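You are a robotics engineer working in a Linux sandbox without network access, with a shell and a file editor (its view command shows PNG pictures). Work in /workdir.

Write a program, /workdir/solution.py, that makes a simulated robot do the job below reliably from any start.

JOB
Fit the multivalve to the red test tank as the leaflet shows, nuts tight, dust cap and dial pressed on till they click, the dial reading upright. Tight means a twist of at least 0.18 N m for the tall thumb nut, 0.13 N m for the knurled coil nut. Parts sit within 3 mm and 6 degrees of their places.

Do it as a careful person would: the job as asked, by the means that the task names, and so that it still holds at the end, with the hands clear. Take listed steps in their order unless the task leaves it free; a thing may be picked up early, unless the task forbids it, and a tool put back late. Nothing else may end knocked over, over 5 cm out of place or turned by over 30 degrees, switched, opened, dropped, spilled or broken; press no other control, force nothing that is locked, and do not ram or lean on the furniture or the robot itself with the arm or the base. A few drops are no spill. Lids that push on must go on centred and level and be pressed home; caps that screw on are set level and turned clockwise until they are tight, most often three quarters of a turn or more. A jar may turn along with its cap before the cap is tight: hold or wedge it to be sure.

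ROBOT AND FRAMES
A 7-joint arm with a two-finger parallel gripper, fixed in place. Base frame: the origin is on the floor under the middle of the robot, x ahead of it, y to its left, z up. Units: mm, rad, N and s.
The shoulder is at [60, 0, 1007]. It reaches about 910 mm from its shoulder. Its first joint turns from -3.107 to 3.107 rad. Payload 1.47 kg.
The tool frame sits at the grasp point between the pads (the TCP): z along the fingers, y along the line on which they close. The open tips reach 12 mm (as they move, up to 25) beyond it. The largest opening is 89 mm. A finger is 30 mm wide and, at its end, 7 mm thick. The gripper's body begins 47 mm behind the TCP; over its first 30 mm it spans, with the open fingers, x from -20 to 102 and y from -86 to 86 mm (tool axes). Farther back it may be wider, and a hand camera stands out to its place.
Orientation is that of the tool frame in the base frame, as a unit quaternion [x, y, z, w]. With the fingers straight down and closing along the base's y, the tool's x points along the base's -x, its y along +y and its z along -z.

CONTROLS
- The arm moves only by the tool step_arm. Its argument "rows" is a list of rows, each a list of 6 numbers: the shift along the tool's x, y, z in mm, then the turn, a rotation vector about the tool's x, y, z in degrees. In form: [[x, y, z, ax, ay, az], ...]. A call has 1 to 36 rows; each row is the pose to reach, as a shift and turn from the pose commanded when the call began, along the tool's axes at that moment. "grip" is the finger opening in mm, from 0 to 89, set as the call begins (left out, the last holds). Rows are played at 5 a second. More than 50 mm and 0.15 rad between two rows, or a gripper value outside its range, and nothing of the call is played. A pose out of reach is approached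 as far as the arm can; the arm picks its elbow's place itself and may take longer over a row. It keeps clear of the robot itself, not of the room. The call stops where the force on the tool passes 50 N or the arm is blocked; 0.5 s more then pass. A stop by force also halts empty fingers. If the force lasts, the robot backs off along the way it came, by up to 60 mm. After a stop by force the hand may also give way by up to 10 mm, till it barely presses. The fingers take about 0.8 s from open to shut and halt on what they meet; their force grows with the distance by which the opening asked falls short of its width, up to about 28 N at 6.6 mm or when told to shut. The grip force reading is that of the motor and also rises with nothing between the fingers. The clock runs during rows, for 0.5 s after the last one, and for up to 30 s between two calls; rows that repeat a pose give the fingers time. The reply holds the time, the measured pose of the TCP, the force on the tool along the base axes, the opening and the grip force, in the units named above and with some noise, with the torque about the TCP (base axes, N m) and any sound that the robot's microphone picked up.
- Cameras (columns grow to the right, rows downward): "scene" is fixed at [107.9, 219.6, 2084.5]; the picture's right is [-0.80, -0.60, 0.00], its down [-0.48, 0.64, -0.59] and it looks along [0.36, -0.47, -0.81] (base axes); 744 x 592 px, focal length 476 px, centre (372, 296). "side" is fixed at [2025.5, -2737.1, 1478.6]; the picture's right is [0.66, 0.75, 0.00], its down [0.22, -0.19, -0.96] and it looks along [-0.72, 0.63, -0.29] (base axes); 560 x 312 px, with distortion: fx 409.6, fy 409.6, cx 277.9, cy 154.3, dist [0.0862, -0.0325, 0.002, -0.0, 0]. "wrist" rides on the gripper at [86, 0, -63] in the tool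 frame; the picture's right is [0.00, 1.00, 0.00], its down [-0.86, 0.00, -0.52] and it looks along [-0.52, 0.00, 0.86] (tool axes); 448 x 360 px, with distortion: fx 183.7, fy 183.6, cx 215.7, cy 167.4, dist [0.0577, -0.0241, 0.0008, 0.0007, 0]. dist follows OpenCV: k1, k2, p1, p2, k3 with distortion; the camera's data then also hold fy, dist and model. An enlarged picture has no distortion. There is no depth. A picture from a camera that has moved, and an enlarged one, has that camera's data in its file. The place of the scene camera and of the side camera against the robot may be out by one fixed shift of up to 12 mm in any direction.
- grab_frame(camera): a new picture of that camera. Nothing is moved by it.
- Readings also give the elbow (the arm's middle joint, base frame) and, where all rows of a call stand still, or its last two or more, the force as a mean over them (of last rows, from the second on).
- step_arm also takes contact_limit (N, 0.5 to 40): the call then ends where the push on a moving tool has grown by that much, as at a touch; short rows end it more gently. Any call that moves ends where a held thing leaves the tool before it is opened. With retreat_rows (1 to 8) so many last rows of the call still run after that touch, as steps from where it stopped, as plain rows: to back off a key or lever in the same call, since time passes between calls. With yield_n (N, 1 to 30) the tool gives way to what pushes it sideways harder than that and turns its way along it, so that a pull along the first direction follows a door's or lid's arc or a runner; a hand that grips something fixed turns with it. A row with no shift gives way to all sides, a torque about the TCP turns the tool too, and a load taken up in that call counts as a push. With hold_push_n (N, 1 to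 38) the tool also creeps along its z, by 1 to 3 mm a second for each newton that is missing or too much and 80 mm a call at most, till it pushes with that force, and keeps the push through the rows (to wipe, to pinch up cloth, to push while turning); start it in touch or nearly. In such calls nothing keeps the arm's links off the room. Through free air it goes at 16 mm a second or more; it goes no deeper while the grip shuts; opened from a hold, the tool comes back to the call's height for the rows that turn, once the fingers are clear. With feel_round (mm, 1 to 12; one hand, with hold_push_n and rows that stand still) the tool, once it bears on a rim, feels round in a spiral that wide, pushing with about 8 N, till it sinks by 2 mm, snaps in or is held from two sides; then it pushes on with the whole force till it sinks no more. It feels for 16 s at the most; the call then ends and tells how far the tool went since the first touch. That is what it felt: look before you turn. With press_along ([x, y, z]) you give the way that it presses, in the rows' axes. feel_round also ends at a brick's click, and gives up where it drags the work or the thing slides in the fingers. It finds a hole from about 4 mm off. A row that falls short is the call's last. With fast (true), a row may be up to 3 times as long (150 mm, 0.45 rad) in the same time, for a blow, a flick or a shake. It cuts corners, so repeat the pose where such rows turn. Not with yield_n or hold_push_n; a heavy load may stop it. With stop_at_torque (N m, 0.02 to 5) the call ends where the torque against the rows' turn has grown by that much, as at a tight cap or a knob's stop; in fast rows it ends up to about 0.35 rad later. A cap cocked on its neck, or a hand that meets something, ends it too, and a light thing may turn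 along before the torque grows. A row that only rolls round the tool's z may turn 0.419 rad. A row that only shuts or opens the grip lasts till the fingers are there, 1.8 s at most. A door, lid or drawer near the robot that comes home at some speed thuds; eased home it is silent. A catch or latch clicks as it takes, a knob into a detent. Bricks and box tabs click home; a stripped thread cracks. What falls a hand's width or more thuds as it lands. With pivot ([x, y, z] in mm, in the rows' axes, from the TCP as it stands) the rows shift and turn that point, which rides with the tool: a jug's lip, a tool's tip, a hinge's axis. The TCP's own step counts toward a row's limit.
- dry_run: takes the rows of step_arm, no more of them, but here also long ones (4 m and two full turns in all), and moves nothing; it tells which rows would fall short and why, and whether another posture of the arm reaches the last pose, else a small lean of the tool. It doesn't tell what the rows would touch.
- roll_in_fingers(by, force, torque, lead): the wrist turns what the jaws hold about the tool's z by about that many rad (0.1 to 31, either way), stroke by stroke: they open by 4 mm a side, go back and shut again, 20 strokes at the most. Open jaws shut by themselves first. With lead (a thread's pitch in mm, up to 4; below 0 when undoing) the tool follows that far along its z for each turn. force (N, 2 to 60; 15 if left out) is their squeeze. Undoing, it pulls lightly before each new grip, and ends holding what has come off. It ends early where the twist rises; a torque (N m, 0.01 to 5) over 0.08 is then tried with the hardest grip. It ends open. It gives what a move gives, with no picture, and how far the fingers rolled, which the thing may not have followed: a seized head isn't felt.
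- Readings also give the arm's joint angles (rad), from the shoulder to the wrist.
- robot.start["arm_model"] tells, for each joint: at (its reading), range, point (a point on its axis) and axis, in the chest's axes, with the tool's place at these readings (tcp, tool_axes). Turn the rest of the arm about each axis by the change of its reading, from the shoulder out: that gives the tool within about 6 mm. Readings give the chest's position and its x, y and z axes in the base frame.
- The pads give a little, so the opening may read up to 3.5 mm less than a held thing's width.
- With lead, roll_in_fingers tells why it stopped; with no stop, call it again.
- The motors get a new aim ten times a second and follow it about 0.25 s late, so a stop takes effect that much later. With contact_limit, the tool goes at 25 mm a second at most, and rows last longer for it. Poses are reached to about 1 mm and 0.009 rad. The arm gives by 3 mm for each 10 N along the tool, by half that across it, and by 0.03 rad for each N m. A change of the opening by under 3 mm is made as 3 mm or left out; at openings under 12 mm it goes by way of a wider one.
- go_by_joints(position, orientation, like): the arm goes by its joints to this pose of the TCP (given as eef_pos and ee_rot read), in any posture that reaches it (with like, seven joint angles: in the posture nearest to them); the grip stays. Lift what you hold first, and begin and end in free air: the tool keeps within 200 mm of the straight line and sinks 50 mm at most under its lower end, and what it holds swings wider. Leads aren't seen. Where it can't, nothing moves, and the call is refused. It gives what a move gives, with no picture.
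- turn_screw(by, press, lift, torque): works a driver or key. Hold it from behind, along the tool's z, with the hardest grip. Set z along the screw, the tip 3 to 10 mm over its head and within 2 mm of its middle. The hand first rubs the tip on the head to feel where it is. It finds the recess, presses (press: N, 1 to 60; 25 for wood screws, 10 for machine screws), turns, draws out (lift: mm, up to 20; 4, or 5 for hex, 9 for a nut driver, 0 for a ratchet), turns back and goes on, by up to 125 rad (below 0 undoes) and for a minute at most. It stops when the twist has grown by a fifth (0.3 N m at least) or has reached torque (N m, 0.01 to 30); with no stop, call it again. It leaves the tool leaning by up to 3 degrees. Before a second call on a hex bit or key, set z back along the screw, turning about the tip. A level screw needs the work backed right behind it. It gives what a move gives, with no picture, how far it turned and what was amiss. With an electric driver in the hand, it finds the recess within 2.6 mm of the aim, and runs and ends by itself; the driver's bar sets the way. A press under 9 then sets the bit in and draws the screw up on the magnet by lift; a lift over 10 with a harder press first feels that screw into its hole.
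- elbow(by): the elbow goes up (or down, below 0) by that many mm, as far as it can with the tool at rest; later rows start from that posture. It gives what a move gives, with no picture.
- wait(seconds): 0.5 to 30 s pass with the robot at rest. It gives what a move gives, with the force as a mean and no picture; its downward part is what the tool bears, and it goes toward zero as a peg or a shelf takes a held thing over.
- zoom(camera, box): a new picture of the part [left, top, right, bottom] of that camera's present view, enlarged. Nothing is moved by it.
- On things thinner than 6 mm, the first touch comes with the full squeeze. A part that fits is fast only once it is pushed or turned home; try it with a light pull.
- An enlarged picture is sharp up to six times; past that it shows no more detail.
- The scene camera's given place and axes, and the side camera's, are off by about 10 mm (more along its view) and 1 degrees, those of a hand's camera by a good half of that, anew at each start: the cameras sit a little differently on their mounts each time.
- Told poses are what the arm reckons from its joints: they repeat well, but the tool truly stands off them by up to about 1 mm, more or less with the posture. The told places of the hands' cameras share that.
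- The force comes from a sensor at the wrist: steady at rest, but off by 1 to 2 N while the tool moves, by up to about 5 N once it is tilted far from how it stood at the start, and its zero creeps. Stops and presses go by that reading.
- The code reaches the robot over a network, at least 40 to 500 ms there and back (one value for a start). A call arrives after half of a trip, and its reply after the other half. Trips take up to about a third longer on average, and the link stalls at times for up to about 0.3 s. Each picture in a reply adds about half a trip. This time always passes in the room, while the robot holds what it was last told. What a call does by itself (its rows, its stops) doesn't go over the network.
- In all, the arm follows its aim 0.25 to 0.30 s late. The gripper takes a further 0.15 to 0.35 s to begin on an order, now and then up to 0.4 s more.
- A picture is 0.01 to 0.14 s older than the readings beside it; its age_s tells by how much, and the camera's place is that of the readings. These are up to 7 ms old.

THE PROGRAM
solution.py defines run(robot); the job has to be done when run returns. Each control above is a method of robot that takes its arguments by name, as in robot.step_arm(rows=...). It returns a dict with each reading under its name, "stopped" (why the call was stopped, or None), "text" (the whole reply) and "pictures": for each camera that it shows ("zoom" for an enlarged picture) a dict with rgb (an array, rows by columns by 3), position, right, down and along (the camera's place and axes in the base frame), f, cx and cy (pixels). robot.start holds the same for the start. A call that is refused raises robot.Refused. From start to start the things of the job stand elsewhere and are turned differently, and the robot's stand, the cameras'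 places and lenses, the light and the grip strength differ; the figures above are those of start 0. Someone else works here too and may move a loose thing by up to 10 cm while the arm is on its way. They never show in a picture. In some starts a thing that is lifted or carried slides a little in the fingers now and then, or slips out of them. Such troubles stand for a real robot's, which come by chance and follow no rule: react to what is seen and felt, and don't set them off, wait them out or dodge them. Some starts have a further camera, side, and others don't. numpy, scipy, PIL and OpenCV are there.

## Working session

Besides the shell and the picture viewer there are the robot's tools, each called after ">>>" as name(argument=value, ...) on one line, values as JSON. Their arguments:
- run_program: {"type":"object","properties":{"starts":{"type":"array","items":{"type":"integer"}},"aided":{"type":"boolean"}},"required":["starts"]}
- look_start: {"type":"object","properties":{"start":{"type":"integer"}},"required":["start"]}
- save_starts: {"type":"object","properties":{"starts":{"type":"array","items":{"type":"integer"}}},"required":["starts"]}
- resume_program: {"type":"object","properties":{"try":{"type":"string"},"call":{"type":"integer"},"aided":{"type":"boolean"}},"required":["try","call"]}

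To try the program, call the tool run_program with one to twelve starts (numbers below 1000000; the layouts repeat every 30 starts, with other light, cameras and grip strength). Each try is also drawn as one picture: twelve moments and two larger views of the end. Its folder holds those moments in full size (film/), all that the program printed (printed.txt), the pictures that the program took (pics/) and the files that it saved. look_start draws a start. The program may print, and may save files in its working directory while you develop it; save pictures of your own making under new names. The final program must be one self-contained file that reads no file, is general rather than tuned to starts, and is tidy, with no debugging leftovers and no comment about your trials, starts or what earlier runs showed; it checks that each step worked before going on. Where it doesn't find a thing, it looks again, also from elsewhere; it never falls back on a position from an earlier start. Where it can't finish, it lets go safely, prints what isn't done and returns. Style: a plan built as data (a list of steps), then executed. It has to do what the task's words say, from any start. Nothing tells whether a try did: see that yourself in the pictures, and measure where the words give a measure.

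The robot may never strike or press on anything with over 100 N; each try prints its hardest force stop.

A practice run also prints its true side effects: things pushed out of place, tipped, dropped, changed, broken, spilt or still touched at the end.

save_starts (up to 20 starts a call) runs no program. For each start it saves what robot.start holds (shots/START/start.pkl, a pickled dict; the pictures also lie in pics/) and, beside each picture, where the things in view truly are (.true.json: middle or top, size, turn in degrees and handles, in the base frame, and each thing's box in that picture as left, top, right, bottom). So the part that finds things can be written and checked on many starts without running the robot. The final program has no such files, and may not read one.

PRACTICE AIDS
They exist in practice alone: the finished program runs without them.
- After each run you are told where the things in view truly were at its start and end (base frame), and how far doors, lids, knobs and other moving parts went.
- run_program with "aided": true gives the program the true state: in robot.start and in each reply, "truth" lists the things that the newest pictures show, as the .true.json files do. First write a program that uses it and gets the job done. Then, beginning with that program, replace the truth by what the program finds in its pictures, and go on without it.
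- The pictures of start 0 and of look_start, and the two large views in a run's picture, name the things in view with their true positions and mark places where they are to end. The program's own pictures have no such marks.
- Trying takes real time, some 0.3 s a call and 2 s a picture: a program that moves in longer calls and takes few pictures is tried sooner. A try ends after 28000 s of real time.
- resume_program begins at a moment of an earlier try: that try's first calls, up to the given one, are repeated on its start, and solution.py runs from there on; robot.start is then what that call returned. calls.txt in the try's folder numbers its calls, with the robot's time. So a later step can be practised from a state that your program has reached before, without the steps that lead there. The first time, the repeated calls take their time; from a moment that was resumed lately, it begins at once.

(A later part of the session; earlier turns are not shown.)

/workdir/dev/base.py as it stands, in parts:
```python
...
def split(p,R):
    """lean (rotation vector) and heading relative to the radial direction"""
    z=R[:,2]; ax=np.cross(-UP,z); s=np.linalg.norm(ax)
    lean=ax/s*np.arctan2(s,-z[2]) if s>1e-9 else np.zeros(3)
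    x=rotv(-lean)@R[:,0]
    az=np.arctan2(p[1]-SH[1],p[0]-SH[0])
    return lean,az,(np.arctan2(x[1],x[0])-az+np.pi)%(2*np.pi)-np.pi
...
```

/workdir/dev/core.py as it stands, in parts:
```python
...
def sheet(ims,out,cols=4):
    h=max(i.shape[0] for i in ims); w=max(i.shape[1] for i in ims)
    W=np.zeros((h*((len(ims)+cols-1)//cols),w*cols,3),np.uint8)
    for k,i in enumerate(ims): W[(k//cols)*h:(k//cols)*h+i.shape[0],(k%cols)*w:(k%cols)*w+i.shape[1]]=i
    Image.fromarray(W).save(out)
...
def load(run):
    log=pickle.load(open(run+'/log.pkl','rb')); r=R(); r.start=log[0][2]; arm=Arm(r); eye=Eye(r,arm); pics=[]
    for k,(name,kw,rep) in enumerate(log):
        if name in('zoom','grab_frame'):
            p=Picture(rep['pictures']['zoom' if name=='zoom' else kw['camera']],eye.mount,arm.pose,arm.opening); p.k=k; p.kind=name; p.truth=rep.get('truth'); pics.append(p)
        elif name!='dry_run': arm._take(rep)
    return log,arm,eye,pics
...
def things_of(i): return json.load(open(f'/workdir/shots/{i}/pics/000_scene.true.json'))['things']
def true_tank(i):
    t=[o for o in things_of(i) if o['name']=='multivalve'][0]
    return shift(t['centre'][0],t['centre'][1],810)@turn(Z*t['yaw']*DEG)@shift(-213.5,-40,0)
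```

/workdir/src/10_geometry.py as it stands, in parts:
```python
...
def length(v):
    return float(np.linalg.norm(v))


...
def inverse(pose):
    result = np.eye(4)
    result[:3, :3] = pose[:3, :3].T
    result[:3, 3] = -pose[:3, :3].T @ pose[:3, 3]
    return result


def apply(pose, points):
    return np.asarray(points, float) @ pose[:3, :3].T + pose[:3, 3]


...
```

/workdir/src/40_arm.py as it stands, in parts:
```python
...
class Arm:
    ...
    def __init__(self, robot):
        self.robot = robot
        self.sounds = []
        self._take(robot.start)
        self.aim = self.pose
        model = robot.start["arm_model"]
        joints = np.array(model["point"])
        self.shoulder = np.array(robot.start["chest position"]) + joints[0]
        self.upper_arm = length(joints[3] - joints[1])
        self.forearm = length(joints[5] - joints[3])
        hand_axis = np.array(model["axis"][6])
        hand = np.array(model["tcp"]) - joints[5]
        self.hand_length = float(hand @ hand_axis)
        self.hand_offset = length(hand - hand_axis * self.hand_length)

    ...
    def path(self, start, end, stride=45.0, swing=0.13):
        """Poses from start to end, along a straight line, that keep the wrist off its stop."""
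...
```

```bash
cd /workdir && cat src/50_eye* dev/rec.py dev/core.py dev/build.py dev/show.py dev/pr.sh
```

```text
# ---------------------------------------------------------------- the wrist camera

EASY_STRETCH = 628.0


class Eye:
    """Takes wrist pictures and knows where the camera truly sits on the hand."""

    def __init__(self, robot, arm):
        self.robot, self.arm = robot, arm
        self.mount = np.zeros(6)
        self.first = Picture(robot.start["pictures"]["wrist"], self.mount, arm.pose, arm.opening)
        self.on_hand = inverse(arm.pose) @ self.first.told

    def camera(self, tool):
        return nudged(tool @ self.on_hand, self.mount)

    def wide(self):
        data = self.robot.grab_frame(camera="wrist")["pictures"]["wrist"]
        return Picture(data, self.mount, self.arm.pose, self.arm.opening)

    def close(self, point, radius):
        """An enlarged picture of a ball round the point."""
        camera = self.camera(self.arm.pose)
        size = np.array(self.first.rgb.shape[1::-1], float)
        middle = self.first.project(point, camera)
        ball = self.first.project(point + radius * np.vstack([camera[:3, :2].T, -camera[:3, :2].T]), camera)
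        half = size * min((np.abs(ball - middle).max(0) / size).max(), 0.5)
        half = np.maximum(half, size / 12)
        middle = np.clip(middle, half, size - half)
        box = [int(round(value)) for value in (*(middle - half), *(middle + half))]
        data = self.robot.zoom(camera="wrist", box=box)["pictures"]["zoom"]
        return Picture(data, self.mount, self.arm.pose, self.arm.opening)

    def viewpoint(self, point, yaw, pitch, distance):
        """The tool pose that has the point in mid-picture, leaning as far as the reach needs.

        yaw counts from the arm's bearing; pitch turns the view towards straight down.
        """
        bearing = self.arm.bearing(point)
        for lean in np.arange(0, 60, 3) * DEG:
            tool = (turn(Z * bearing) @ turn(-Y * lean) @ pointing_down(yaw) @ turn(Y * pitch))
            camera = tool @ self.on_hand
            tool = put_at(tool, point - axis(camera) * distance - place(camera))
            if self.arm.posture(tool)[1] < EASY_STRETCH:
                break
        return tool

    def calibrate(self, views, shape, pose):
        """Solves for the camera's mount and the pose of a shape from (picture, own fit) views."""
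        slack = np.array([6, 6, 6, 0.015, 0.015, 0.015, 20, 20, 20, 0, 0, 0.1])
        values = np.r_[self.mount, np.zeros(6)]
        matches = [match_edges(picture, shape, fit, (), 2.0, 0.8) for picture, fit in views]
        for reach in (12, 6, 3, 1.5, 1.0, 0.8):
            if reach < 2:
                current = nudged(pose, values[6:])
                matches = [match_edges(picture, shape, current, (), 2.0, reach) for picture, _ in views]

            def errors(trial):
                return np.concatenate([match.errors(nudged(pose, trial[6:]), nudged(match.picture.told, trial[:6]))
                                       for match in matches])

            weights = np.concatenate([match.weights for match in matches]) * max(reach, 0.8) ** 2
            values = robust_step(errors, values, np.flatnonzero(slack), slack, weights, reach)
            self.mount[:] = values[:6]
        support = np.concatenate([match.support for match in matches])
        return Fit(nudged(pose, values[6:]), float(support.mean()), len(support))


def red_discs(picture):
    """Places of red discs that would be as wide as the tank, the largest in the picture first."""
    red, green, blue = picture.smooth.transpose(2, 0, 1)
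    mask = ((red > 1.35 * green + 6) & (red > 1.35 * blue + 6) & (green < 1.35 * blue + 10)).astype(np.uint8)
    mask = cv2.morphologyEx(mask, cv2.MORPH_OPEN, np.ones((3, 3), np.uint8))
    places = []
    for contour in sorted(cv2.findContours(mask, cv2.RETR_EXTERNAL, cv2.CHAIN_APPROX_NONE)[0],
                          key=cv2.contourArea, reverse=True)[:5]:
        if cv2.contourArea(contour) < 400:
            break
        hull = cv2.convexHull(contour)[:, 0]
        if picture.rays(hull)[:, 2].max() > -0.25:
            continue
        flat = (picture.on_level(hull, picture.eye[2] - 100) - picture.eye)[:, :2]
        middle, sides, _ = cv2.minAreaRect(flat.astype(np.float32))
        if min(sides) > 0.6 * max(sides):
            scale = 2 * TANK_RADIUS / np.sqrt(sides[0] * sides[1])
            places.append(picture.eye + np.r_[middle, -100] * scale + Z * 22)
    return places


def fit_tank(picture, guess, yaws, reach):
    """The tank's pose in one picture, searched for near a guess."""
    ray = unit(guess - picture.eye)
    steps = grid(2.5, reach, reach, 2.5 * (reach // 4))
    shifts = steps * (1, 1, 0) + steps[:, 2:] * 2.5 * ray
    [(_, pose)] = search([picture], TANK[:2] + TANK[6:], [shift(guess)], shifts, 2.5)
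    pose = refine([picture], TANK[:2] + TANK[6:], pose, (8, 8, 12, 0, 0, 0), reaches=(3, 2, 1)).pose
    tries = search([picture], TANK, [pose @ turn(Z * yaw) for yaw in yaws], grid(1.5, 1.5, 1.5, 0), 1.5, keep=3)
    fits = [refine([picture], TANK, pose, (5, 5, 8, 0.02, 0.02, 0.05)) for _, pose in tries]
    return max(fits, key=lambda fit: fit.quality)


def tank_guesses(arm, eye):
    """Places where the tank may stand, from the first picture and then from a sweep."""
    yield from red_discs(eye.first)
    height = place(eye.first.tool)[2] - arm.shoulder[2]
    for bearing in (25, 65, -15, 105, -55, -95):
        arm.go(shift(arm.shoulder) @ turn(Z * bearing * DEG) @ shift(480, 0, height)
               @ turn(-Y * 40 * DEG) @ pointing_down(0))
        yield from red_discs(eye.wide())


def find_tank(arm, eye):
    """Finds the tank from above, then calibrates the camera on it; returns the tank's pose."""
    safe = place(eye.first.tool)[2]
    for guess in tank_guesses(arm, eye):
        if not 250 < length(guess - arm.shoulder) < 900:
            continue
        view = eye.viewpoint(guess, 0, 31 * DEG, max(safe - guess[2] + 98, 300))
        arm.go(view)
        discs = [disc for disc in red_discs(eye.wide()) if length(disc - guess) < 200]
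        if not discs:
            continue
        fit = fit_tank(eye.close(discs[0], 125), discs[0], np.arange(0, 360, 4) * DEG, 15)
        print('first fit', place(fit.pose).round(1), heading(fit.pose[:3, 0]) / DEG, fit.quality, fit.count)
        if fit.quality < 0.4:
            continue
        pose, views = shift(place(fit.pose)) @ turn(Z * heading(fit.pose[:3, 0])), []
        for yaw, pitch in ((0, 31), (100, 5), (0, 55), (-100, 5)):
            arm.go(eye.viewpoint(place(pose), yaw * DEG, pitch * DEG, 230))
            picture = eye.close(place(pose), 95)
            yaws = [heading(pose[:3, 0]) + offset * DEG for offset in (-3, 0, 3, 177, 180, 183)]
            fit = fit_tank(picture, place(pose), yaws, 10)
            print('view', place(fit.pose).round(1), heading(fit.pose[:3, 0]) / DEG, fit.quality, fit.count)
            pose = shift(place(fit.pose)) @ turn(Z * heading(fit.pose[:3, 0]))
            views.append((picture, fit.pose))
        fit = eye.calibrate(views, TANK, pose)
        print('calibrated', place(fit.pose).round(1), heading(fit.pose[:3, 0]) / DEG, fit.quality, eye.mount[:3].round(2), (eye.mount[3:] / DEG).round(2))
        if fit.quality > 0.4:
            return fit.pose
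    raise Setback("the tank was not found")


import pickle, time
np.set_printoptions(precision=2, suppress=True, linewidth=160)
KNOWN=['mean force','time','eef_pos','ee_rot','contact_force','ft_torque','opening','finger_force','joint angles','elbow',"joints allow a turn about the tool's z of",'chest position','chest axes','truth']
class Rec:
    """Records all calls of a run."""
    def __init__(s, robot):
        s._r = robot; s.start = robot.start; s.Refused = robot.Refused; s.log = [('start', {}, robot.start)]
    def __getattr__(s, name):
        def call(**kw):
            r = getattr(s._r, name)(**kw); s.log.append((name, kw, r))
            extra = [l for l in r['text'].split('\n') if l.split(':')[0] not in KNOWN]
            if extra and name not in ('zoom', 'grab_frame'): print('   !!', len(s.log) - 1, name, [e[:330] for e in extra])
            return r
        return call
    def dump(s): pickle.dump(s.log, open('log.pkl', 'wb'))
def say(arm, t=''):
    r = arm.reply; print(t, 't', r['time'], 'p', r['eef_pos'], 'F', arm.force, 'T', r['ft_torque'], 'w', r['opening'], r['finger_force'])
def truth_of(robot, name):
    for _, _, r in robot.log[::-1]:
        t = [o for o in r.get('truth') or [] if o['name'] == name]
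        if t: return t
def save_state(robot, **kw): pickle.dump(kw, open('state.pkl', 'wb'))
def lowest_roll(arm, tools): return min(tools, key=lambda t: arm.posture(t)[4])
def press(arm, way, **kw):
    end = shift(way) @ arm.aim
    stop = arm.follow(arm.path(arm.aim, end, kw.pop('stride', 4.0)), **kw)
    say(arm, 'press ' + repr(stop)[:200]); return stop
def resumed(robot, run, upto):
    """Arm and eye as they were at that call of an earlier try."""
    log = pickle.load(open('/workdir/runs/%s/log.pkl' % run, 'rb'))[:upto + 1]
    now = robot.start
    robot.start = log[0][2]; robot.log = log
    arm = Arm(robot); eye = Eye(robot, arm)
    arm._take(now if 'eef_pos' in now else [r for n, _, r in log if 'eef_pos' in r][-1])
    arm.aim = arm.pose
    return arm, eye
def rel(a, b):
    g = inverse(a) @ b; return np.r_[place(g), turn_of(g) / DEG]
TANK0 = np.array([[0.70144, 0.71273, 0.0, 729.34244], [-0.71273, 0.70144, 0.0, 36.22473], [0.0, 0.0, 1.0, 811.29496], [0.0, 0.0, 0.0, 1.0]]); MOUNT0 = [1.32739, -0.98988, 2.43052, -0.0015, 0.00172, 0.00452]
def see(eye, shape, pose, slack, tag, radius=30, others=(), reach=4):
    p = eye.close(apply(pose, hull_of(shape).mean(0)), radius)
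    [(_, g)] = search([p], shape, [pose], grid(1.0, reach, reach, 0), 1.0, others)
    f = refine([p], shape, g, slack, others, reaches=(1.5, 1, 0.8, 0.6)); print(tag, rel(pose, f.pose), round(f.quality, 2)); return f.pose
def lying(point, toward_head):
    return shift(point) @ turn(Z * toward_head) @ turn(Y * 90 * DEG) @ shift(0, 0, -17.5)
def push(arm, forces, rest):
    start = arm.aim
    for f in forces:
        load = arm.force - rest
        step = (load - Z * f) * (0.15, 0.15, 0.33) - np.r_[unit(place(arm.pose) - arm.shoulder)[:2] * 0.1 * (f - load[2]), 0]
        aim = shift(step) @ arm.aim
        arm._take(arm.robot.step_arm(rows=arm.rows([aim] * 4))); arm.aim = aim
        print('  push', f, 'cmd', place(aim) - place(start), 'pose', place(arm.pose) - place(start), 'F', arm.force - rest, 'T', arm.reply['ft_torque'], arm.reply['stopped'])
    back = shift(Z * 0.3) @ arm.pose
    arm._take(arm.robot.step_arm(rows=arm.rows([back] * 3))); arm.aim = back
    print('  back', place(arm.pose) - place(start), 'F', arm.force - rest)
import glob,os
_src=''.join(open(f).read() for f in sorted(glob.glob('/workdir/src/*.py')))
exec(compile(_src,'core_src','exec'))
import pickle
from PIL import Image, ImageDraw
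def tool_of(d):
    T=np.eye(4); T[:3,3]=d['tool'][0]; T[:3,:3]=d['tool'][1]; return T
def overlay(pic,items,others=(),zoom=1,spacing=1.5):
    im=cv2.resize(pic.rgb,None,fx=zoom,fy=zoom,interpolation=cv2.INTER_CUBIC).copy()
    for shape,pose in items:
        _,px,_=visible_edges(pic,shape,pose,others,spacing)
        for u,v in px: cv2.circle(im,(int(round((u+.5)*zoom-.5)),int(round((v+.5)*zoom-.5))),0 if zoom<2 else 1,(255,0,255),-1)
    return im
def sheet(ims,out,cols=4):
    h=max(i.shape[0] for i in ims); w=max(i.shape[1] for i in ims)
    W=np.zeros((h*((len(ims)+cols-1)//cols),w*cols,3),np.uint8)
    for k,i in enumerate(ims): W[(k//cols)*h:(k//cols)*h+i.shape[0],(k%cols)*w:(k%cols)*w+i.shape[1]]=i
    Image.fromarray(W).save(out)
np.set_printoptions(precision=2,suppress=True,linewidth=160)
class R: pass
def load(run):
    log=pickle.load(open(run+'/log.pkl','rb')); r=R(); r.start=log[0][2]; arm=Arm(r); eye=Eye(r,arm); pics=[]
    for k,(name,kw,rep) in enumerate(log):
        if name in('zoom','grab_frame'):
            p=Picture(rep['pictures']['zoom' if name=='zoom' else kw['camera']],eye.mount,arm.pose,arm.opening); p.k=k; p.kind=name; p.truth=rep.get('truth'); pics.append(p)
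        elif name!='dry_run': arm._take(rep)
    return log,arm,eye,pics
import json
def things_of(i): return json.load(open(f'/workdir/shots/{i}/pics/000_scene.true.json'))['things']
def true_tank(i):
    t=[o for o in things_of(i) if o['name']=='multivalve'][0]
    return shift(t['centre'][0],t['centre'][1],810)@turn(Z*t['yaw']*DEG)@shift(-213.5,-40,0)
import glob,sys
src=''.join(open(f).read() for f in sorted(glob.glob('/workdir/src/*.py')))
for f in sys.argv[1:]: src+='\n\n'+open(f).read()
open('/workdir/solution.py','w').write(src.rstrip('\n')+'\n')
import sys,glob; sys.path.insert(0,'/workdir/dev')
from core import *
run=sorted(glob.glob('/workdir/runs/*'))[-1] if sys.argv[1]=='last' else glob.glob('/workdir/runs/'+sys.argv[1]+'*')[0]
log,arm,eye,pics=load(run)
a=int(sys.argv[2]) if len(sys.argv)>2 else 0
b=int(sys.argv[3]) if len(sys.argv)>3 else 10**6
ims=[]
for p in pics:
    if a<=p.k<=b:
        im=(255*(p.rgb/255.)**0.7).astype(np.uint8); cv2.putText(im,str(p.k),(4,16),0,0.55,(255,255,0),2); ims.append(im)
sheet(ims,'/tmp/a.png',int(sys.argv[4]) if len(sys.argv)>4 else 4)
R=$(ls -d /workdir/runs/* | tail -1); grep -v '!!.*stopped in row' $R/printed.txt | sed 's/"stopped in row.*"//' | cut -c1-190 | head -${1:-30}
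```

```bash
cd /workdir && cat dev/x2.py dev/x3.py dev/x4.py dev/x5.py dev/x8.py dev/x9.py dev/x10.py; ls runs; cat shots/0/pics/000_scene.true.json | head -c 3500
```

```text
def run(robot):
    robot = Rec(robot)
    try:
        arm = Arm(robot); eye = Eye(robot, arm)
        tank = find_tank(arm, eye)
        print('tank', tank.round(5).tolist(), eye.mount.round(5).tolist())
        t = truth_of(robot, 'seal ring')[0]
        ring = shift(t['centre'][0], t['centre'][1], place(tank)[2] - 59)
        arm.go(eye.viewpoint(place(ring), 0, 31 * DEG, 190))
        f = refine([eye.close(place(ring), 45)], RING, ring, (4, 4, 0.5, 0, 0, 0)); print('ring', place(f.pose), f.quality)
        ring = f.pose
        yaw = heading(tank[:3, 0])
        tool = lowest_roll(arm, [shift(place(ring) + Z * (tip_reach(55) - 0.5)) @ pointing_down(yaw + k * np.pi) for k in (0, 1)])
        print(arm.posture(tool)[1:])
        arm.go(shift(Z * 40) @ tool, grip=70); arm.go(tool, stride=15); say(arm, 'at ring')
        eye.close(place(ring), 50)
        for w in (58, 54):
            arm.grip(w, 2); say(arm, 'grip %d' % w); eye.close(place(ring), 50)
        held = inverse(arm.pose) @ ring
        arm.go(shift(Z * 30) @ tool, stride=15); say(arm, 'lifted')
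        f = refine([eye.close(place(arm.pose @ held), 50)], RING, arm.pose @ held, (3, 3, 2, .05, .05, 0)); print('in hand', place(inverse(arm.pose @ held) @ f.pose), turn_of(inverse(arm.pose @ held) @ f.pose) / DEG, f.quality)
        goal = shift(place(tank) - place(ring)) @ tool
        arm.go(put_at(tool, (*place(tool)[:2], place(goal)[2] + 40)), shift(Z * 40) @ goal); arm.go(shift(Z * 6) @ goal, stride=15); say(arm, 'over')
        eye.close(place(tank), 50)
        press(arm, -Z * 9, contact_limit=4, stride=1.5); print('goal', place(goal))
        eye.close(place(tank), 50)
        arm.grip(70); arm.go(shift(Z * 50) @ goal)
        f = refine([eye.close(place(tank), 50)], RING, tank, (3, 3, 2, .05, .05, 0), [(TANK, tank)]); print('placed', place(inverse(tank) @ f.pose), turn_of(inverse(tank) @ f.pose) / DEG, f.quality)
        valve = tank @ shift(210, 40, 0)
        arm.go(shift(Z * 110) @ goal, eye.viewpoint(place(valve), 0, 31 * DEG, 230), grip=89)
        f = refine([eye.close(place(valve), 95)], VALVE, valve, (5, 5, 2, .02, .02, .05)); print('valve', place(inverse(valve) @ f.pose), turn_of(inverse(valve) @ f.pose) / DEG, f.quality)
        print('valve', f.pose.round(5).tolist())
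        say(arm, 'end')
    finally:
        robot.dump()
def run(robot):
    robot = Rec(robot)
    try:
        arm, eye = resumed(robot, '012_start0', 14)
        tank = np.array([[0.70144, 0.71273, 0.0, 729.34244], [-0.71273, 0.70144, 0.0, 36.22473], [0.0, 0.0, 1.0, 811.29496], [0.0, 0.0, 0.0, 1.0]]); eye.mount[:] = [1.32739, -0.98988, 2.43052, -0.0015, 0.00172, 0.00452]
        ring = shift(747.37, -150.85, 752.3)
        yaw = heading(tank[:3, 0])
        tool = lowest_roll(arm, [shift(place(ring) - tank[:3, 1] * 21.3 + Z * (tip_reach(20))) @ pointing_down(yaw + k * np.pi) for k in (0, 1)])
        arm.go(shift(Z * 40) @ tool, grip=24); arm.go(shift(Z * 7) @ tool, stride=15); say(arm, 'at ring')
        press(arm, -Z * 10, contact_limit=2, stride=1.0); print('tool', place(tool))
        eye.close(place(ring), 50)
        arm.grip(0, 2); say(arm, 'grip'); eye.close(place(ring), 50)
        held = inverse(arm.pose) @ ring
        arm.go(shift(Z * 30) @ tool, stride=15); say(arm, 'lifted')
        f = refine([eye.close(place(arm.pose @ held), 50)], RING, arm.pose @ held, (3, 3, 2, .05, .05, 0)); print('in hand', rel(arm.pose @ held, f.pose), f.quality)
        held = inverse(arm.pose) @ f.pose
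        goal = shift(place(tank) - place(tool @ held)) @ tool
        arm.go(put_at(tool, (*place(tool)[:2], place(goal)[2] + 40)), shift(Z * 40) @ goal); arm.go(shift(Z * 10) @ goal, stride=15); say(arm, 'over')
        eye.close(place(tank), 50)
        press(arm, -Z * 9, contact_limit=2, stride=1.0); print('goal', place(goal))
        eye.close(place(tank), 50)
        for w in (20,):
            arm.grip(w, 2); say(arm, 'grip %d' % w); eye.close(place(tank), 50)
        arm.go(shift(Z * 50) @ goal)
        f = refine([eye.close(place(tank), 50)], RING, tank, (3, 3, 2, .05, .05, 0), [(TANK, tank)]); print('placed', rel(tank, f.pose), f.quality)
        valve = tank @ shift(210, 40, 0)
        arm.go(shift(Z * 110) @ goal, eye.viewpoint(place(valve), 0, 31 * DEG, 230), grip=89)
        f = refine([eye.close(place(valve), 95)], VALVE, valve, (5, 5, 2, .02, .02, .05)); print('valve', rel(valve, f.pose), f.quality)
        say(arm, 'end')
    finally:
        robot.dump()
def run(robot):
    robot = Rec(robot)
    try:
        arm, eye = resumed(robot, '015_start0', 33)
        tank = np.array([[0.70144, 0.71273, 0.0, 729.34244], [-0.71273, 0.70144, 0.0, 36.22473], [0.0, 0.0, 1.0, 811.29496], [0.0, 0.0, 0.0, 1.0]]); eye.mount[:] = [1.32739, -0.98988, 2.43052, -0.0015, 0.00172, 0.00452]
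        valve = tank @ shift(210, 41.7, 0.7)
        lean = 39 * DEG
        # low corner of the pad at 8.5 under the flange top
        tool = shift(place(valve) - Z * 8.5) @ pointing_down(arm.bearing(place(valve))) @ turn(Y * lean) @ shift(14, 0, -tip_reach(80))
        print(arm.posture(tool)[1:], arm.posture(shift(Z * 70) @ tool)[1:])
        r = robot.dry_run(rows=arm.rows([tool, shift(Z * 70) @ tool])); print(r['text'][:600], list(r))
        arm.go(shift(Z * 50) @ tool, grip=89); arm.go(tool, stride=10); say(arm, 'at valve')
        eye.wide()
        arm.grip(0, 2); say(arm, 'grip')
        held = inverse(arm.pose) @ valve
        f = refine([eye.wide()], VALVE, arm.pose @ held, (3, 3, 2, .05, .05, .05)); print('gripped', rel(arm.pose @ held, f.pose), f.quality)
        arm.go(shift(Z * 75) @ tool, stride=12); say(arm, 'lifted')
        f = refine([eye.wide()], VALVE, arm.pose @ held, (3, 3, 2, .05, .05, .05)); print('in hand', rel(arm.pose @ held, f.pose), f.quality)
        held = inverse(arm.pose) @ f.pose
        goal = tank @ shift(Z * 11) @ inverse(held)
        arm.go(shift(Z * 90) @ tool, shift(Z * 80) @ goal); say(arm, 'over')
        f = refine([eye.wide()], VALVE, arm.pose @ held, (3, 3, 2, .05, .05, .05)); print('in hand', rel(arm.pose @ held, f.pose), f.quality)
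        s = robot.start['pictures'].get('side')
        for cam in ('side', 'scene'):
            p = Picture(robot.start['pictures'][cam]); u, v = p.project(place(tank) + Z * 40); h = 80 * p.scale_at(place(tank))
            robot.zoom(camera=cam, box=[int(u - 1.6 * h), int(v - h), int(u + 1.6 * h), int(v + h)])
        held = inverse(arm.pose) @ f.pose
        goal = tank @ shift(Z * 11) @ inverse(held)
        arm.go(shift(Z * 65) @ goal)
        press(arm, -Z * 50, contact_limit=4, stride=5); print('goal', place(goal))
        f = refine([eye.wide()], VALVE, arm.pose @ held, (3, 3, 2, .05, .05, .05)); print('in hand', rel(arm.pose @ held, f.pose), f.quality, 'to tank', rel(tank, f.pose))
        eye.close(apply(tank, (70.3, 0, 20)), 25)
        press(arm, -Z * 20, contact_limit=4, stride=2); print('goal', place(goal))
        f = refine([eye.wide()], VALVE, arm.pose @ held, (3, 3, 2, .05, .05, .05)); print('in hand', rel(arm.pose @ held, f.pose), f.quality, 'to tank', rel(tank, f.pose))
        eye.close(apply(tank, (70.3, 0, 20)), 25)
        say(arm, 'end')
    finally:
        robot.dump()
def run(robot):
    robot = Rec(robot)
    try:
        arm, eye = resumed(robot, '016_start0', 52)
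        tank = TANK0; eye.mount[:] = MOUNT0; table = place(tank)[2] - 70
        arm.grip(89); arm.go(shift(Z * 70) @ arm.aim)
        valve = see(eye, VALVE, tank @ shift(Z * 11), (2, 2, 2, .02, .02, .02), 'valve', 90)
        nut = lying((595.5, 119, table + 12.4), 18 * DEG)
        arm.go(eye.viewpoint(place(nut), 0, 31 * DEG, 200), grip=45)
        nut = see(eye, THUMB_NUT, nut, (.5, 3, 3, .1, .05, 0), 'nut')
        head = apply(nut, (0, 0, 28.5)); h = heading(axis(nut))
        tool = shift(head[0], head[1], table + 2 + tip_reach(26)) @ pointing_down(h + np.pi * 0)
        arm.go(shift(Z * 60) @ tool); arm.go(tool, stride=15); arm.grip(0, 2); say(arm, 'gripped')
        held = inverse(arm.pose) @ nut
        arm.go(shift(Z * 30) @ tool, stride=15)
        held = inverse(arm.pose) @ see(eye, THUMB_NUT, arm.pose @ held, (2, 2, 2, .1, .1, 0), 'in hand')
        spot = apply(tank, (-170, -90, -70)); b = arm.bearing(spot)
        put = put_at(turn(Z * (b + 120 * DEG - h)) @ tool, (spot[0], spot[1], place(tool)[2]))
        arm.go(shift(Z * 50) @ tool, shift(Z * 50) @ put, shift(Z * 6) @ put)
        press(arm, -Z * 9, contact_limit=2, stride=1.5); print(place(put))
        nut = arm.pose @ held
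        arm.grip(45, 2); arm.go(shift(Z * 50) @ put)
        nut = see(eye, THUMB_NUT, nut, (.5, 3, 3, .1, .05, 0), 'laid')
        head = apply(nut, (0, 0, 28.5)); h = heading(axis(nut))
        lean = 55 * DEG
        tool = shift(head) @ pointing_down(h + np.pi) @ turn(Y * lean) @ shift(10, 0, -tip_reach(26) + 7.5)
        print('low corner', apply(tool, (-15, 0, tip_reach(26)))[2] - table, arm.posture(tool)[1:])
        arm.go(shift(Z * 70) @ tool); arm.go(tool, stride=12); say(arm, 'at nut'); eye.wide(); arm.grip(0, 2); say(arm, 'gripped')
        held = inverse(arm.pose) @ nut
        arm.go(shift(Z * 30) @ tool, stride=15)
        held = inverse(arm.pose) @ see(eye, THUMB_NUT, arm.pose @ held, (2, 2, 2, .1, .1, 0), 'in hand')
        puts = [shift(spot) @ turn(Z * y * DEG) @ inverse(held) for y in range(0, 360, 15)]
        put = min(puts, key=lambda t: abs(wrap(arm.angles(t)[1] - b + 90 * DEG))); print(arm.posture(put)[1:], 'camera', place(eye.camera(put))[2] - table)
        arm.go(shift(Z * 30) @ put, shift(Z * 8) @ put)
        held = inverse(arm.pose) @ see(eye, THUMB_NUT, arm.pose @ held, (2, 2, 2, .1, .1, 0), 'in hand')
        press(arm, -Z * 12, contact_limit=2, stride=1.5); print(place(put))
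        nut = arm.pose @ held; print('stands', place(nut) - spot, axis(nut))
        arm.grip(45, 2); arm.go(arm.aim @ shift(0, 0, -40), shift(Z * 30) @ arm.aim @ shift(0, 0, -40))
        nut = shift(nut[0, 3], nut[1, 3], table)
        tool = shift(place(nut) + Z * (6 + tip_reach(26))) @ pointing_down(b)
        arm.go(shift(Z * 50) @ tool)
        nut = see(eye, THUMB_NUT, nut, (3, 3, .5, 0, 0, 0), 'upright')
        tool = shift(place(nut) + Z * (6 + tip_reach(26))) @ pointing_down(b)
        arm.go(shift(Z * 20) @ tool); arm.go(tool, stride=10); arm.grip(0, 2); say(arm, 'gripped')
        held = inverse(arm.pose) @ nut
        arm.go(shift(Z * 30) @ tool, stride=15)
        held = inverse(arm.pose) @ see(eye, THUMB_NUT, arm.pose @ held, (2, 2, 2, .1, .1, 0), 'in hand')
        print('held', held.round(5).tolist())
        stud = apply(tank, (STUDS[1], 0, 18))
        goal = shift(stud) @ pointing_down(arm.bearing(stud)) @ turn(Y * 2 * DEG) @ shift(0, 0, -6 - tip_reach(26)); print(arm.posture(goal)[1:])
        arm.go(shift(Z * 160) @ tool, shift(Z * 50) @ goal @ turn(Y * 6 * DEG)); say(arm, 'over')
        arm.go(shift(Z * 6) @ goal); say(arm, 'over')
        see(eye, THUMB_NUT, arm.pose @ held, (2, 2, 2, .1, .1, 0), 'in hand', 40)
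        say(arm, 'end')
    finally:
        robot.dump()
def run(robot):
    robot = Rec(robot)
    try:
        arm, eye = resumed(robot, '022_start0', 124)
        tank = TANK0; eye.mount[:] = MOUNT0; table = place(tank)[2] - 70
        valve = tank @ shift(-0.55, -0.46, 11.3); vyaw = heading(valve[:3, 0])
        def fetch(name, shape, width, tips, seat, yaw_on_valve, keyed):
            t = truth_of(robot, name)[0]
            part = shift(t['centre'][0] + 0.6, t['centre'][1] + 1.2, table) @ turn(Z * t['yaw'] * DEG)
            gy = vyaw + yaw_on_valve * DEG
            py = gy + (t['yaw'] * DEG - vyaw if keyed else 0)
            tool = shift(place(part) + Z * (tips + tip_reach(width))) @ pointing_down(py)
            arm.go(put_at(tool, (*place(tool)[:2], 920)), grip=width + 16); arm.go(shift(Z * 45) @ tool)
            part = see(eye, shape, part, (3, 3, .3, 0, 0, 0), name)
            tool = shift(place(part) + Z * (tips + tip_reach(width))) @ pointing_down(py)
            arm.go(tool, stride=12); arm.grip(0, 2); say(arm, 'gripped')
            held = inverse(arm.pose) @ part
            arm.go(shift(Z * 30) @ tool, stride=15)
            held = inverse(arm.pose) @ see(eye, shape, arm.pose @ held, (2, 2, 1, .05, .05, 0), 'in hand')
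            goal = pointing_down(gy); goal = put_at(goal, apply(valve, seat) - place(goal @ held))
            arm.go(put_at(tool, (*place(tool)[:2], place(goal)[2] + 50)), shift(Z * 50) @ goal)
            return goal
        def report(name): t = truth_of(robot, name)[0]; print('   ', name, t['centre'], t['yaw'], t['tilt'], t['foot_top_z'])
        for name, shape, width, tips, seat, yaw, keyed in (('dust cap', DUST_CAP, 22, 4, (*FILLER, 11), -50, 0), ('level dial', DIAL, 37, 3, (*DIAL_BOSS, 14.8), 0, 1)):
            if name == 'dust cap': goal = arm.aim
            else:
                goal = fetch(name, shape, width, tips, seat, yaw, keyed); print('goal', place(goal))
                arm.go(shift(Z * 12) @ goal); eye.close(apply(valve, seat) + Z * 10, 35)
                press(arm, -Z * 18, contact_limit=3, stride=1.5)
            push(arm, (4, 8), arm.force)
            eye.close(apply(valve, seat) + Z * 10, 35); report(name)
            arm.grip(width + 8, 2); arm.go(shift(Z * 30) @ goal); eye.close(apply(valve, seat) + Z * 10, 35); report(name)
            top = put_at(goal, apply(valve, seat) + Z * (16 + tip_reach(0)))
            arm.go(shift(Z * 14) @ top, grip=0); print('top', place(top))
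            press(arm, -Z * 18, contact_limit=3, stride=1.5)
            push(arm, (8, 16, 22, 28, 34, 38, 42), arm.force)
            arm.go(shift(Z * 30) @ top); arm.grip(50);  eye.close(apply(valve, seat) + Z * 10, 35); report(name)
        say(arm, 'end')
    finally:
        robot.dump()
def run(robot):
    robot = Rec(robot)
    try:
        arm, eye = resumed(robot, '023_start0', 155)
        tank = TANK0; eye.mount[:] = MOUNT0; table = place(tank)[2] - 70
        valve = tank @ shift(-0.55, -0.46, 11.3); vyaw = heading(valve[:3, 0])
        def fetch(name, shape, width, tips, seat, yaw_on_valve, keyed):
            t = truth_of(robot, name)[0]
            part = shift(t['centre'][0] + 0.6, t['centre'][1] + 1.2, table) @ turn(Z * t['yaw'] * DEG)
            gy = vyaw + yaw_on_valve * DEG
            py = gy + (t['yaw'] * DEG - vyaw if keyed else 0)
            tool = shift(place(part) + Z * (tips + tip_reach(width))) @ pointing_down(py)
            arm.go(put_at(tool, (*place(tool)[:2], 920)), grip=width + 16); arm.go(shift(Z * 45) @ tool)
            part = see(eye, shape, part, (3, 3, .3, 0, 0, 0), name)
            tool = shift(place(part) + Z * (tips + tip_reach(width))) @ pointing_down(py)
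            arm.go(tool, stride=12); arm.grip(0, 2); say(arm, 'gripped')
            held = inverse(arm.pose) @ part
            arm.go(shift(Z * 30) @ tool, stride=15)
            held = inverse(arm.pose) @ see(eye, shape, arm.pose @ held, (2, 2, 1, .05, .05, 0), 'in hand')
            goal = pointing_down(gy); goal = put_at(goal, apply(valve, seat) - place(goal @ held))
            arm.go(put_at(tool, (*place(tool)[:2], 910)), put_at(goal, (*place(goal)[:2], 910)))
            return goal
        def report(name): t = truth_of(robot, name)[0]; print('   ', name, t['centre'], t['yaw'], t['tilt'], t['foot_top_z'])
        def feel():
            r = arm.call('step_arm', rows=[[0] * 6] * 3, hold_push_n=6, feel_round=3); say(arm, 'felt')
            r = arm.call('step_arm', rows=[[0] * 6] * 5, hold_push_n=1); say(arm, 'eased')
        feel(); report('level dial')
        goal = arm.aim; seat = (*DIAL_BOSS, 14.8)
        arm.grip(45, 2); say(arm, 'open'); arm.go(shift(Z * 30) @ goal); say(arm, 'up'); eye.close(apply(valve, seat) + Z * 10, 35); report('level dial')
        top = put_at(goal, apply(valve, seat) + Z * (16 + tip_reach(0)))
        arm.go(shift(Z * 14) @ top, grip=0); print('top', place(top))
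        press(arm, -Z * 18, contact_limit=3, stride=1.5)
        r = arm.call('step_arm', rows=[[0] * 6] * 10, hold_push_n=30, yield_n=4); say(arm, 'pushed')
        r = arm.call('step_arm', rows=[[0] * 6] * 10, hold_push_n=1); say(arm, 'eased')
        arm.go(shift(Z * 30) @ top); say(arm, 'up'); print(rel(shift(Z * 30) @ top, arm.pose)); arm.grip(50);  eye.close(apply(valve, seat) + Z * 10, 35); report('level dial')
        arm.go(shift(Z * 45) @ top)
        seat = (*COIL_POST, 6.5)
        goal = fetch('valve coil', COIL, 28, 13, seat, 0, 1); print('goal', place(goal))
        arm.go(shift(Z * 38) @ goal); eye.close(apply(valve, seat) + Z * 30, 40)
        press(arm, -Z * 42, contact_limit=3, stride=3)
        if place(arm.pose)[2] > place(goal)[2] + 2: feel()
        eye.close(apply(valve, seat) + Z * 20, 40); report('valve coil')
        arm.grip(36, 2); arm.go(shift(Z * 45) @ goal); eye.close(apply(valve, seat) + Z * 20, 40); report('valve coil')
        seat = (*COIL_POST, 33.5)
        goal = fetch('knurled coil nut', COIL_NUT, 23, 3, seat, 45, 0); print('goal', place(goal))
        arm.go(shift(Z * 12) @ goal); eye.close(apply(valve, seat) + Z * 10, 35)
        press(arm, -Z * 15, contact_limit=3, stride=1.5); eye.close(apply(valve, seat) + Z * 10, 35); report('knurled coil nut')
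        say(arm, 'end')
    finally:
        robot.dump()
def run(robot):
    robot = Rec(robot)
    try:
        arm, eye = resumed(robot, '024_start0', 197)
        tank = TANK0; eye.mount[:] = MOUNT0; valve = tank @ shift(-0.55, -0.46, 11.3)
        seat = (*COIL_POST, 33.5)
        def report():
            eye.close(apply(valve, seat) + Z * 5, 35)
            for name in ('knurled coil nut', 'valve coil'): t = truth_of(robot, name)[0]; print('   ', name, t['centre'], t['yaw'], t['tilt'], t['foot_top_z'])
        r = arm.call('step_arm', rows=[[0] * 6] * 3, hold_push_n=4, feel_round=2); say(arm, 'felt')
        r = arm.call('step_arm', rows=[[0] * 6] * 4, hold_push_n=2); say(arm, 'eased'); report()
        for k in range(3):
            r = arm.call('roll_in_fingers', by=18.8, force=15, torque=0.18, lead=0.8); say(arm, 'rolled'); print(r['joint angles']); report()
            if r['stopped']: break
        arm.grip(0, 2); say(arm, 'grip')
        for k in range(3):
            stop = arm.step([arm.aim @ turn(Z * 0.03)] * 3); say(arm, 'twist %d %s' % (k, stop))
        arm.grip(34, 2); report()
        say(arm, 'end')
    finally:
        robot.dump()
001_start0
003_start12
004_start12
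005_start12
006_start12
007_start15
008_start15
009_start15
010_start14
011_start14
011_start18
011_start2
011_start5
012_start0
013_start0
014_start0
015_start0
016_start0
017_start0
018_start0
019_start0
020_start0
021_start0
022_start0
023_start0
024_start0
025_start0
{"time_s": 0.0, "things": [{"name": "seal ring", "centre": [746.0, -152.0, 753.0], "size": [56.0, 56.0, 5.0], "yaw": -45.0, "tilt": 0, "foot_top_z": [751.0, 756.0], "box": [264, 361, 283, 378]}, {"name": "multivalve", "centre": [908.0, -88.0, 799.0], "size": [155.0, 80.0, 102.0], "yaw": -45.0, "tilt": 0, "foot_top_z": [748.0, 850.0], "box": [204, 326, 231, 371]}, {"name": "valve coil", "centre": [575.0, 217.0, 754.0], "size": [28.0, 32.0, 27.0], "yaw": 79.0, "tilt": 0, "foot_top_z": [740.0, 767.0], "box": [215, 500, 228, 514]}, {"name": "tall thumb nut", "centre": [773.0, -60.0, 753.0], "size": [26.0, 26.0, 35.0], "yaw": 175.0, "tilt": 90, "foot_top_z": [740.0, 766.0], "box": [239, 380, 252, 391]}, {"name": "tall thumb nut", "centre": [595.0, 118.0, 753.0], "size": [26.0, 26.0, 35.0], "yaw": -162.0, "tilt": 90, "foot_top_z": [740.0, 766.0], "box": [236, 464, 252, 477]}, {"name": "dust cap", "centre": [450.0, 61.0, 748.0], "size": [22.0, 22.0, 16.0], "yaw": -84.0, "tilt": 0, "foot_top_z": [740.0, 756.0], "box": [295, 483, 303, 493]}, {"name": "level dial", "centre": [644.0, 150.0, 748.0], "size": [37.0, 37.0, 16.0], "yaw": 41.0, "tilt": 0, "foot_top_z": [740.0, 756.0], "box": [216, 462, 231, 478]}, {"name": "knurled coil nut", "centre": [576.0, 6.0, 747.0], "size": [23.0, 23.0, 15.0], "yaw": -159.0, "tilt": 0, "foot_top_z": [740.0, 755.0], "box": [274, 439, 283, 448]}]}
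```

View /workdir/start0/pics/000_scene.png

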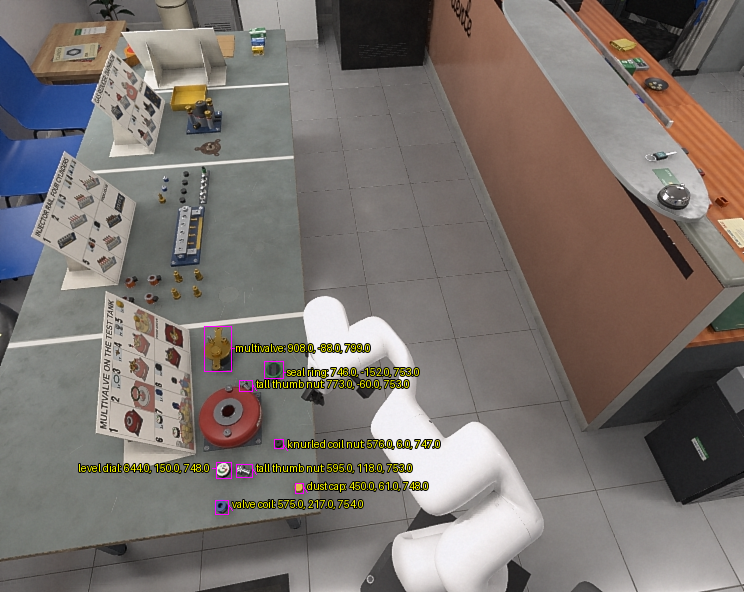

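```bash
cd /workdir && cat > /tmp/lay.py <<'E'
import sys; sys.path.insert(0,'/workdir/dev')
from core import *
import matplotlib
E
python3 -c "import matplotlib; print(matplotlib.__version__)"; cat > /tmp/lay.py <<'E'
import sys; sys.path.insert(0,'/workdir/dev')
from core import *
ims=[]
col={'seal ring':(0,200,0),'multivalve':(200,160,0),'valve coil':(0,80,255),'tall thumb nut':(220,220,220),'dust cap':(255,255,0),'level dial':(255,150,255),'knurled coil nut':(255,80,0)}
for i in range(20):
    T=true_tank(i); B=inverse(T); im=np.full((300,400,3),40,np.uint8)
    def px(p): return (int(200+p[0]*0.33),int(100-p[1]*0.33))
    cv2.rectangle(im,px((-300,-240)),px((340,400)),(90,90,90),1)
    cv2.circle(im,px((0,0)),int(85*.33),(200,0,0),-1)
    s=pickle.load(open(f'/workdir/shots/{i}/start.pkl','rb'))
    sh=apply(B,np.array(s['chest position'])+s['arm_model']['point'][0]); cv2.circle(im,px(sh),6,(255,255,255),-1)
    cv2.circle(im,px(sh),int(720*.33),(100,100,200),1)
    cv2.circle(im,px(apply(B,s['eef_pos'])),3,(0,255,255),-1)
    out=[]
    for o in things_of(i):
        p=apply(B,o['centre'])
        if o['name'] in col:
            cv2.circle(im,px(p),max(3,int(o['size'][0]/2*.33)) if o['name']!='multivalve' else 13,col[o['name']],-1)
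            if o['name'] not in('seal ring','multivalve'): out.append('%s(%d,%d r%d t%d)'%(o['name'].split()[-2][:2]+o['name'].split()[-1][:2],p[0],p[1],length((p-sh)[:2]),o['tilt']))
    print(i,'shz %d'%sh[2],' '.join(out))
    cv2.putText(im,str(i),(4,16),0,0.55,(255,255,0),2); ims.append(im)
sheet(ims,'/tmp/a.png',4)
E
python3 /tmp/lay.py
```

```text
0 shz 197 vaco(-237,20 r558 t0) thnu(98,-35 r715 t90) thnu(-153,-35 r547 t90) duca(-215,-178 r394 t0) ledi(-141,21 r602 t0) conu(-87,-128 r516 t0)
1 shz 197 vaco(-130,6 r548 t0) thnu(-150,73 r603 t90) thnu(60,-182 r515 t90) duca(216,-36 r728 t0) ledi(-61,-143 r455 t0) conu(269,-124 r720 t0)
2 shz 197 vaco(-132,-52 r573 t0) thnu(-59,108 r748 t90) thnu(1,-151 r550 t90) duca(-207,-142 r464 t0) ledi(61,-102 r625 t0) conu(100,-26 r709 t0)
3 shz 197 vaco(-142,160 r658 t0) thnu(-227,-75 r408 t90) thnu(-158,-132 r395 t90) duca(-120,46 r566 t0) ledi(232,-61 r739 t0) conu(-138,-61 r464 t0)
4 shz 197 vaco(-128,-104 r428 t0) thnu(-163,27 r543 t90) thnu(-142,140 r657 t90) duca(-143,91 r609 t0) ledi(-3,122 r687 t0) conu(-151,-30 r489 t0)
5 shz 197 vaco(33,147 r588 t0) thnu(-151,103 r409 t90) thnu(59,-167 r540 t90) duca(223,-143 r704 t0) ledi(-78,-131 r402 t0) conu(-130,-64 r358 t0)
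6 shz 197 vaco(-201,-154 r395 t0) thnu(-150,44 r596 t90) thnu(-205,-27 r508 t90) duca(-147,-51 r511 t0) ledi(-48,-182 r471 t0)
7 shz 197 vaco(100,48 r721 t0) thnu(6,101 r706 t90) thnu(-135,-71 r485 t90) duca(-197,-134 r400 t0) ledi(-140,-2 r543 t0) conu(-188,-32 r496 t0)
8 shz 197 vaco(-203,10 r563 t0) thnu(-137,-41 r551 t90) thnu(111,-182 r642 t90) duca(-37,-164 r528 t0) ledi(-190,89 r640 t0) conu(169,-53 r761 t0)
9 shz 197 vaco(-109,-124 r361 t0) thnu(-217,-121 r271 t90) thnu(5,-159 r455 t90) duca(109,-195 r548 t0) ledi(54,91 r616 t8) conu(52,-131 r508 t0)
10 shz 197 vaco(-135,-123 r399 t0) thnu(-171,-56 r474 t90) thnu(57,137 r638 t90) duca(69,-128 r375 t0) ledi(-215,-121 r434 t0) conu(-133,46 r561 t0)
11 shz 197 vaco(-178,135 r682 t0) thnu(-123,26 r587 t90) thnu(-183,48 r595 t90) duca(-153,-87 r470 t0) ledi(147,-53 r648 t0) conu(-164,-157 r400 t0)
12 shz 197 vaco(-126,-154 r340 t0) thnu(-60,-157 r374 t90) thnu(-254,-54 r395 t90) duca(-122,15 r495 t0) ledi(-189,-88 r375 t0) conu(-7,-146 r419 t0)
13 shz 197 vaco(-103,5 r539 t0) thnu(-183,-105 r408 t90) thnu(-84,110 r644 t90) duca(-206,69 r574 t0) ledi(-111,-96 r442 t0) conu(19,-155 r466 t0)
14 shz 197 vaco(-136,-45 r667 t0) thnu(-139,48 r727 t90) thnu(5,-129 r503 t90) duca(111,51 r565 t0) ledi(49,142 r675 t0) conu(-233,-87 r728 t0)
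15 shz 196 vaco(-168,51 r572 t0) thnu(-151,-167 r408 t90) thnu(-74,-139 r484 t90) duca(-237,-8 r487 t0) ledi(-166,-66 r474 t0) conu(-211,-155 r375 t0)
16 shz 196 vaco(26,-131 r489 t0) thnu(-150,74 r558 t90) thnu(-70,-128 r423 t90) duca(-39,-182 r407 t0) ledi(-175,-97 r390 t0) conu(-150,-172 r338 t0)
17 shz 197 vaco(-183,-68 r492 t0) thnu(-137,11 r580 t90) thnu(-199,-165 r394 t90) duca(40,-137 r531 t0) ledi(-19,-164 r473 t0) conu(-94,120 r698 t0)
18 shz 196 vaco(-147,-104 r457 t0) thnu(-105,139 r665 t90) thnu(74,-176 r614 t90) duca(-223,-84 r416 t0) ledi(-197,32 r524 t0) conu(3,142 r737 t0)
19 shz 196 vaco(-100,-146 r423 t0) thnu(-95,155 r674 t90) thnu(-166,-56 r454 t90) duca(-243,-87 r391 t0) ledi(-218,-175 r325 t0) conu(-27,-138 r482 t0)Traceback (most recent call last):
  File "<string>", line 1, in <module>
    import matplotlib; print(matplotlib.__version__)
    ^^^^^^^^^^^^^^^^^
ModuleNotFoundError: No module named 'matplotlib'
```

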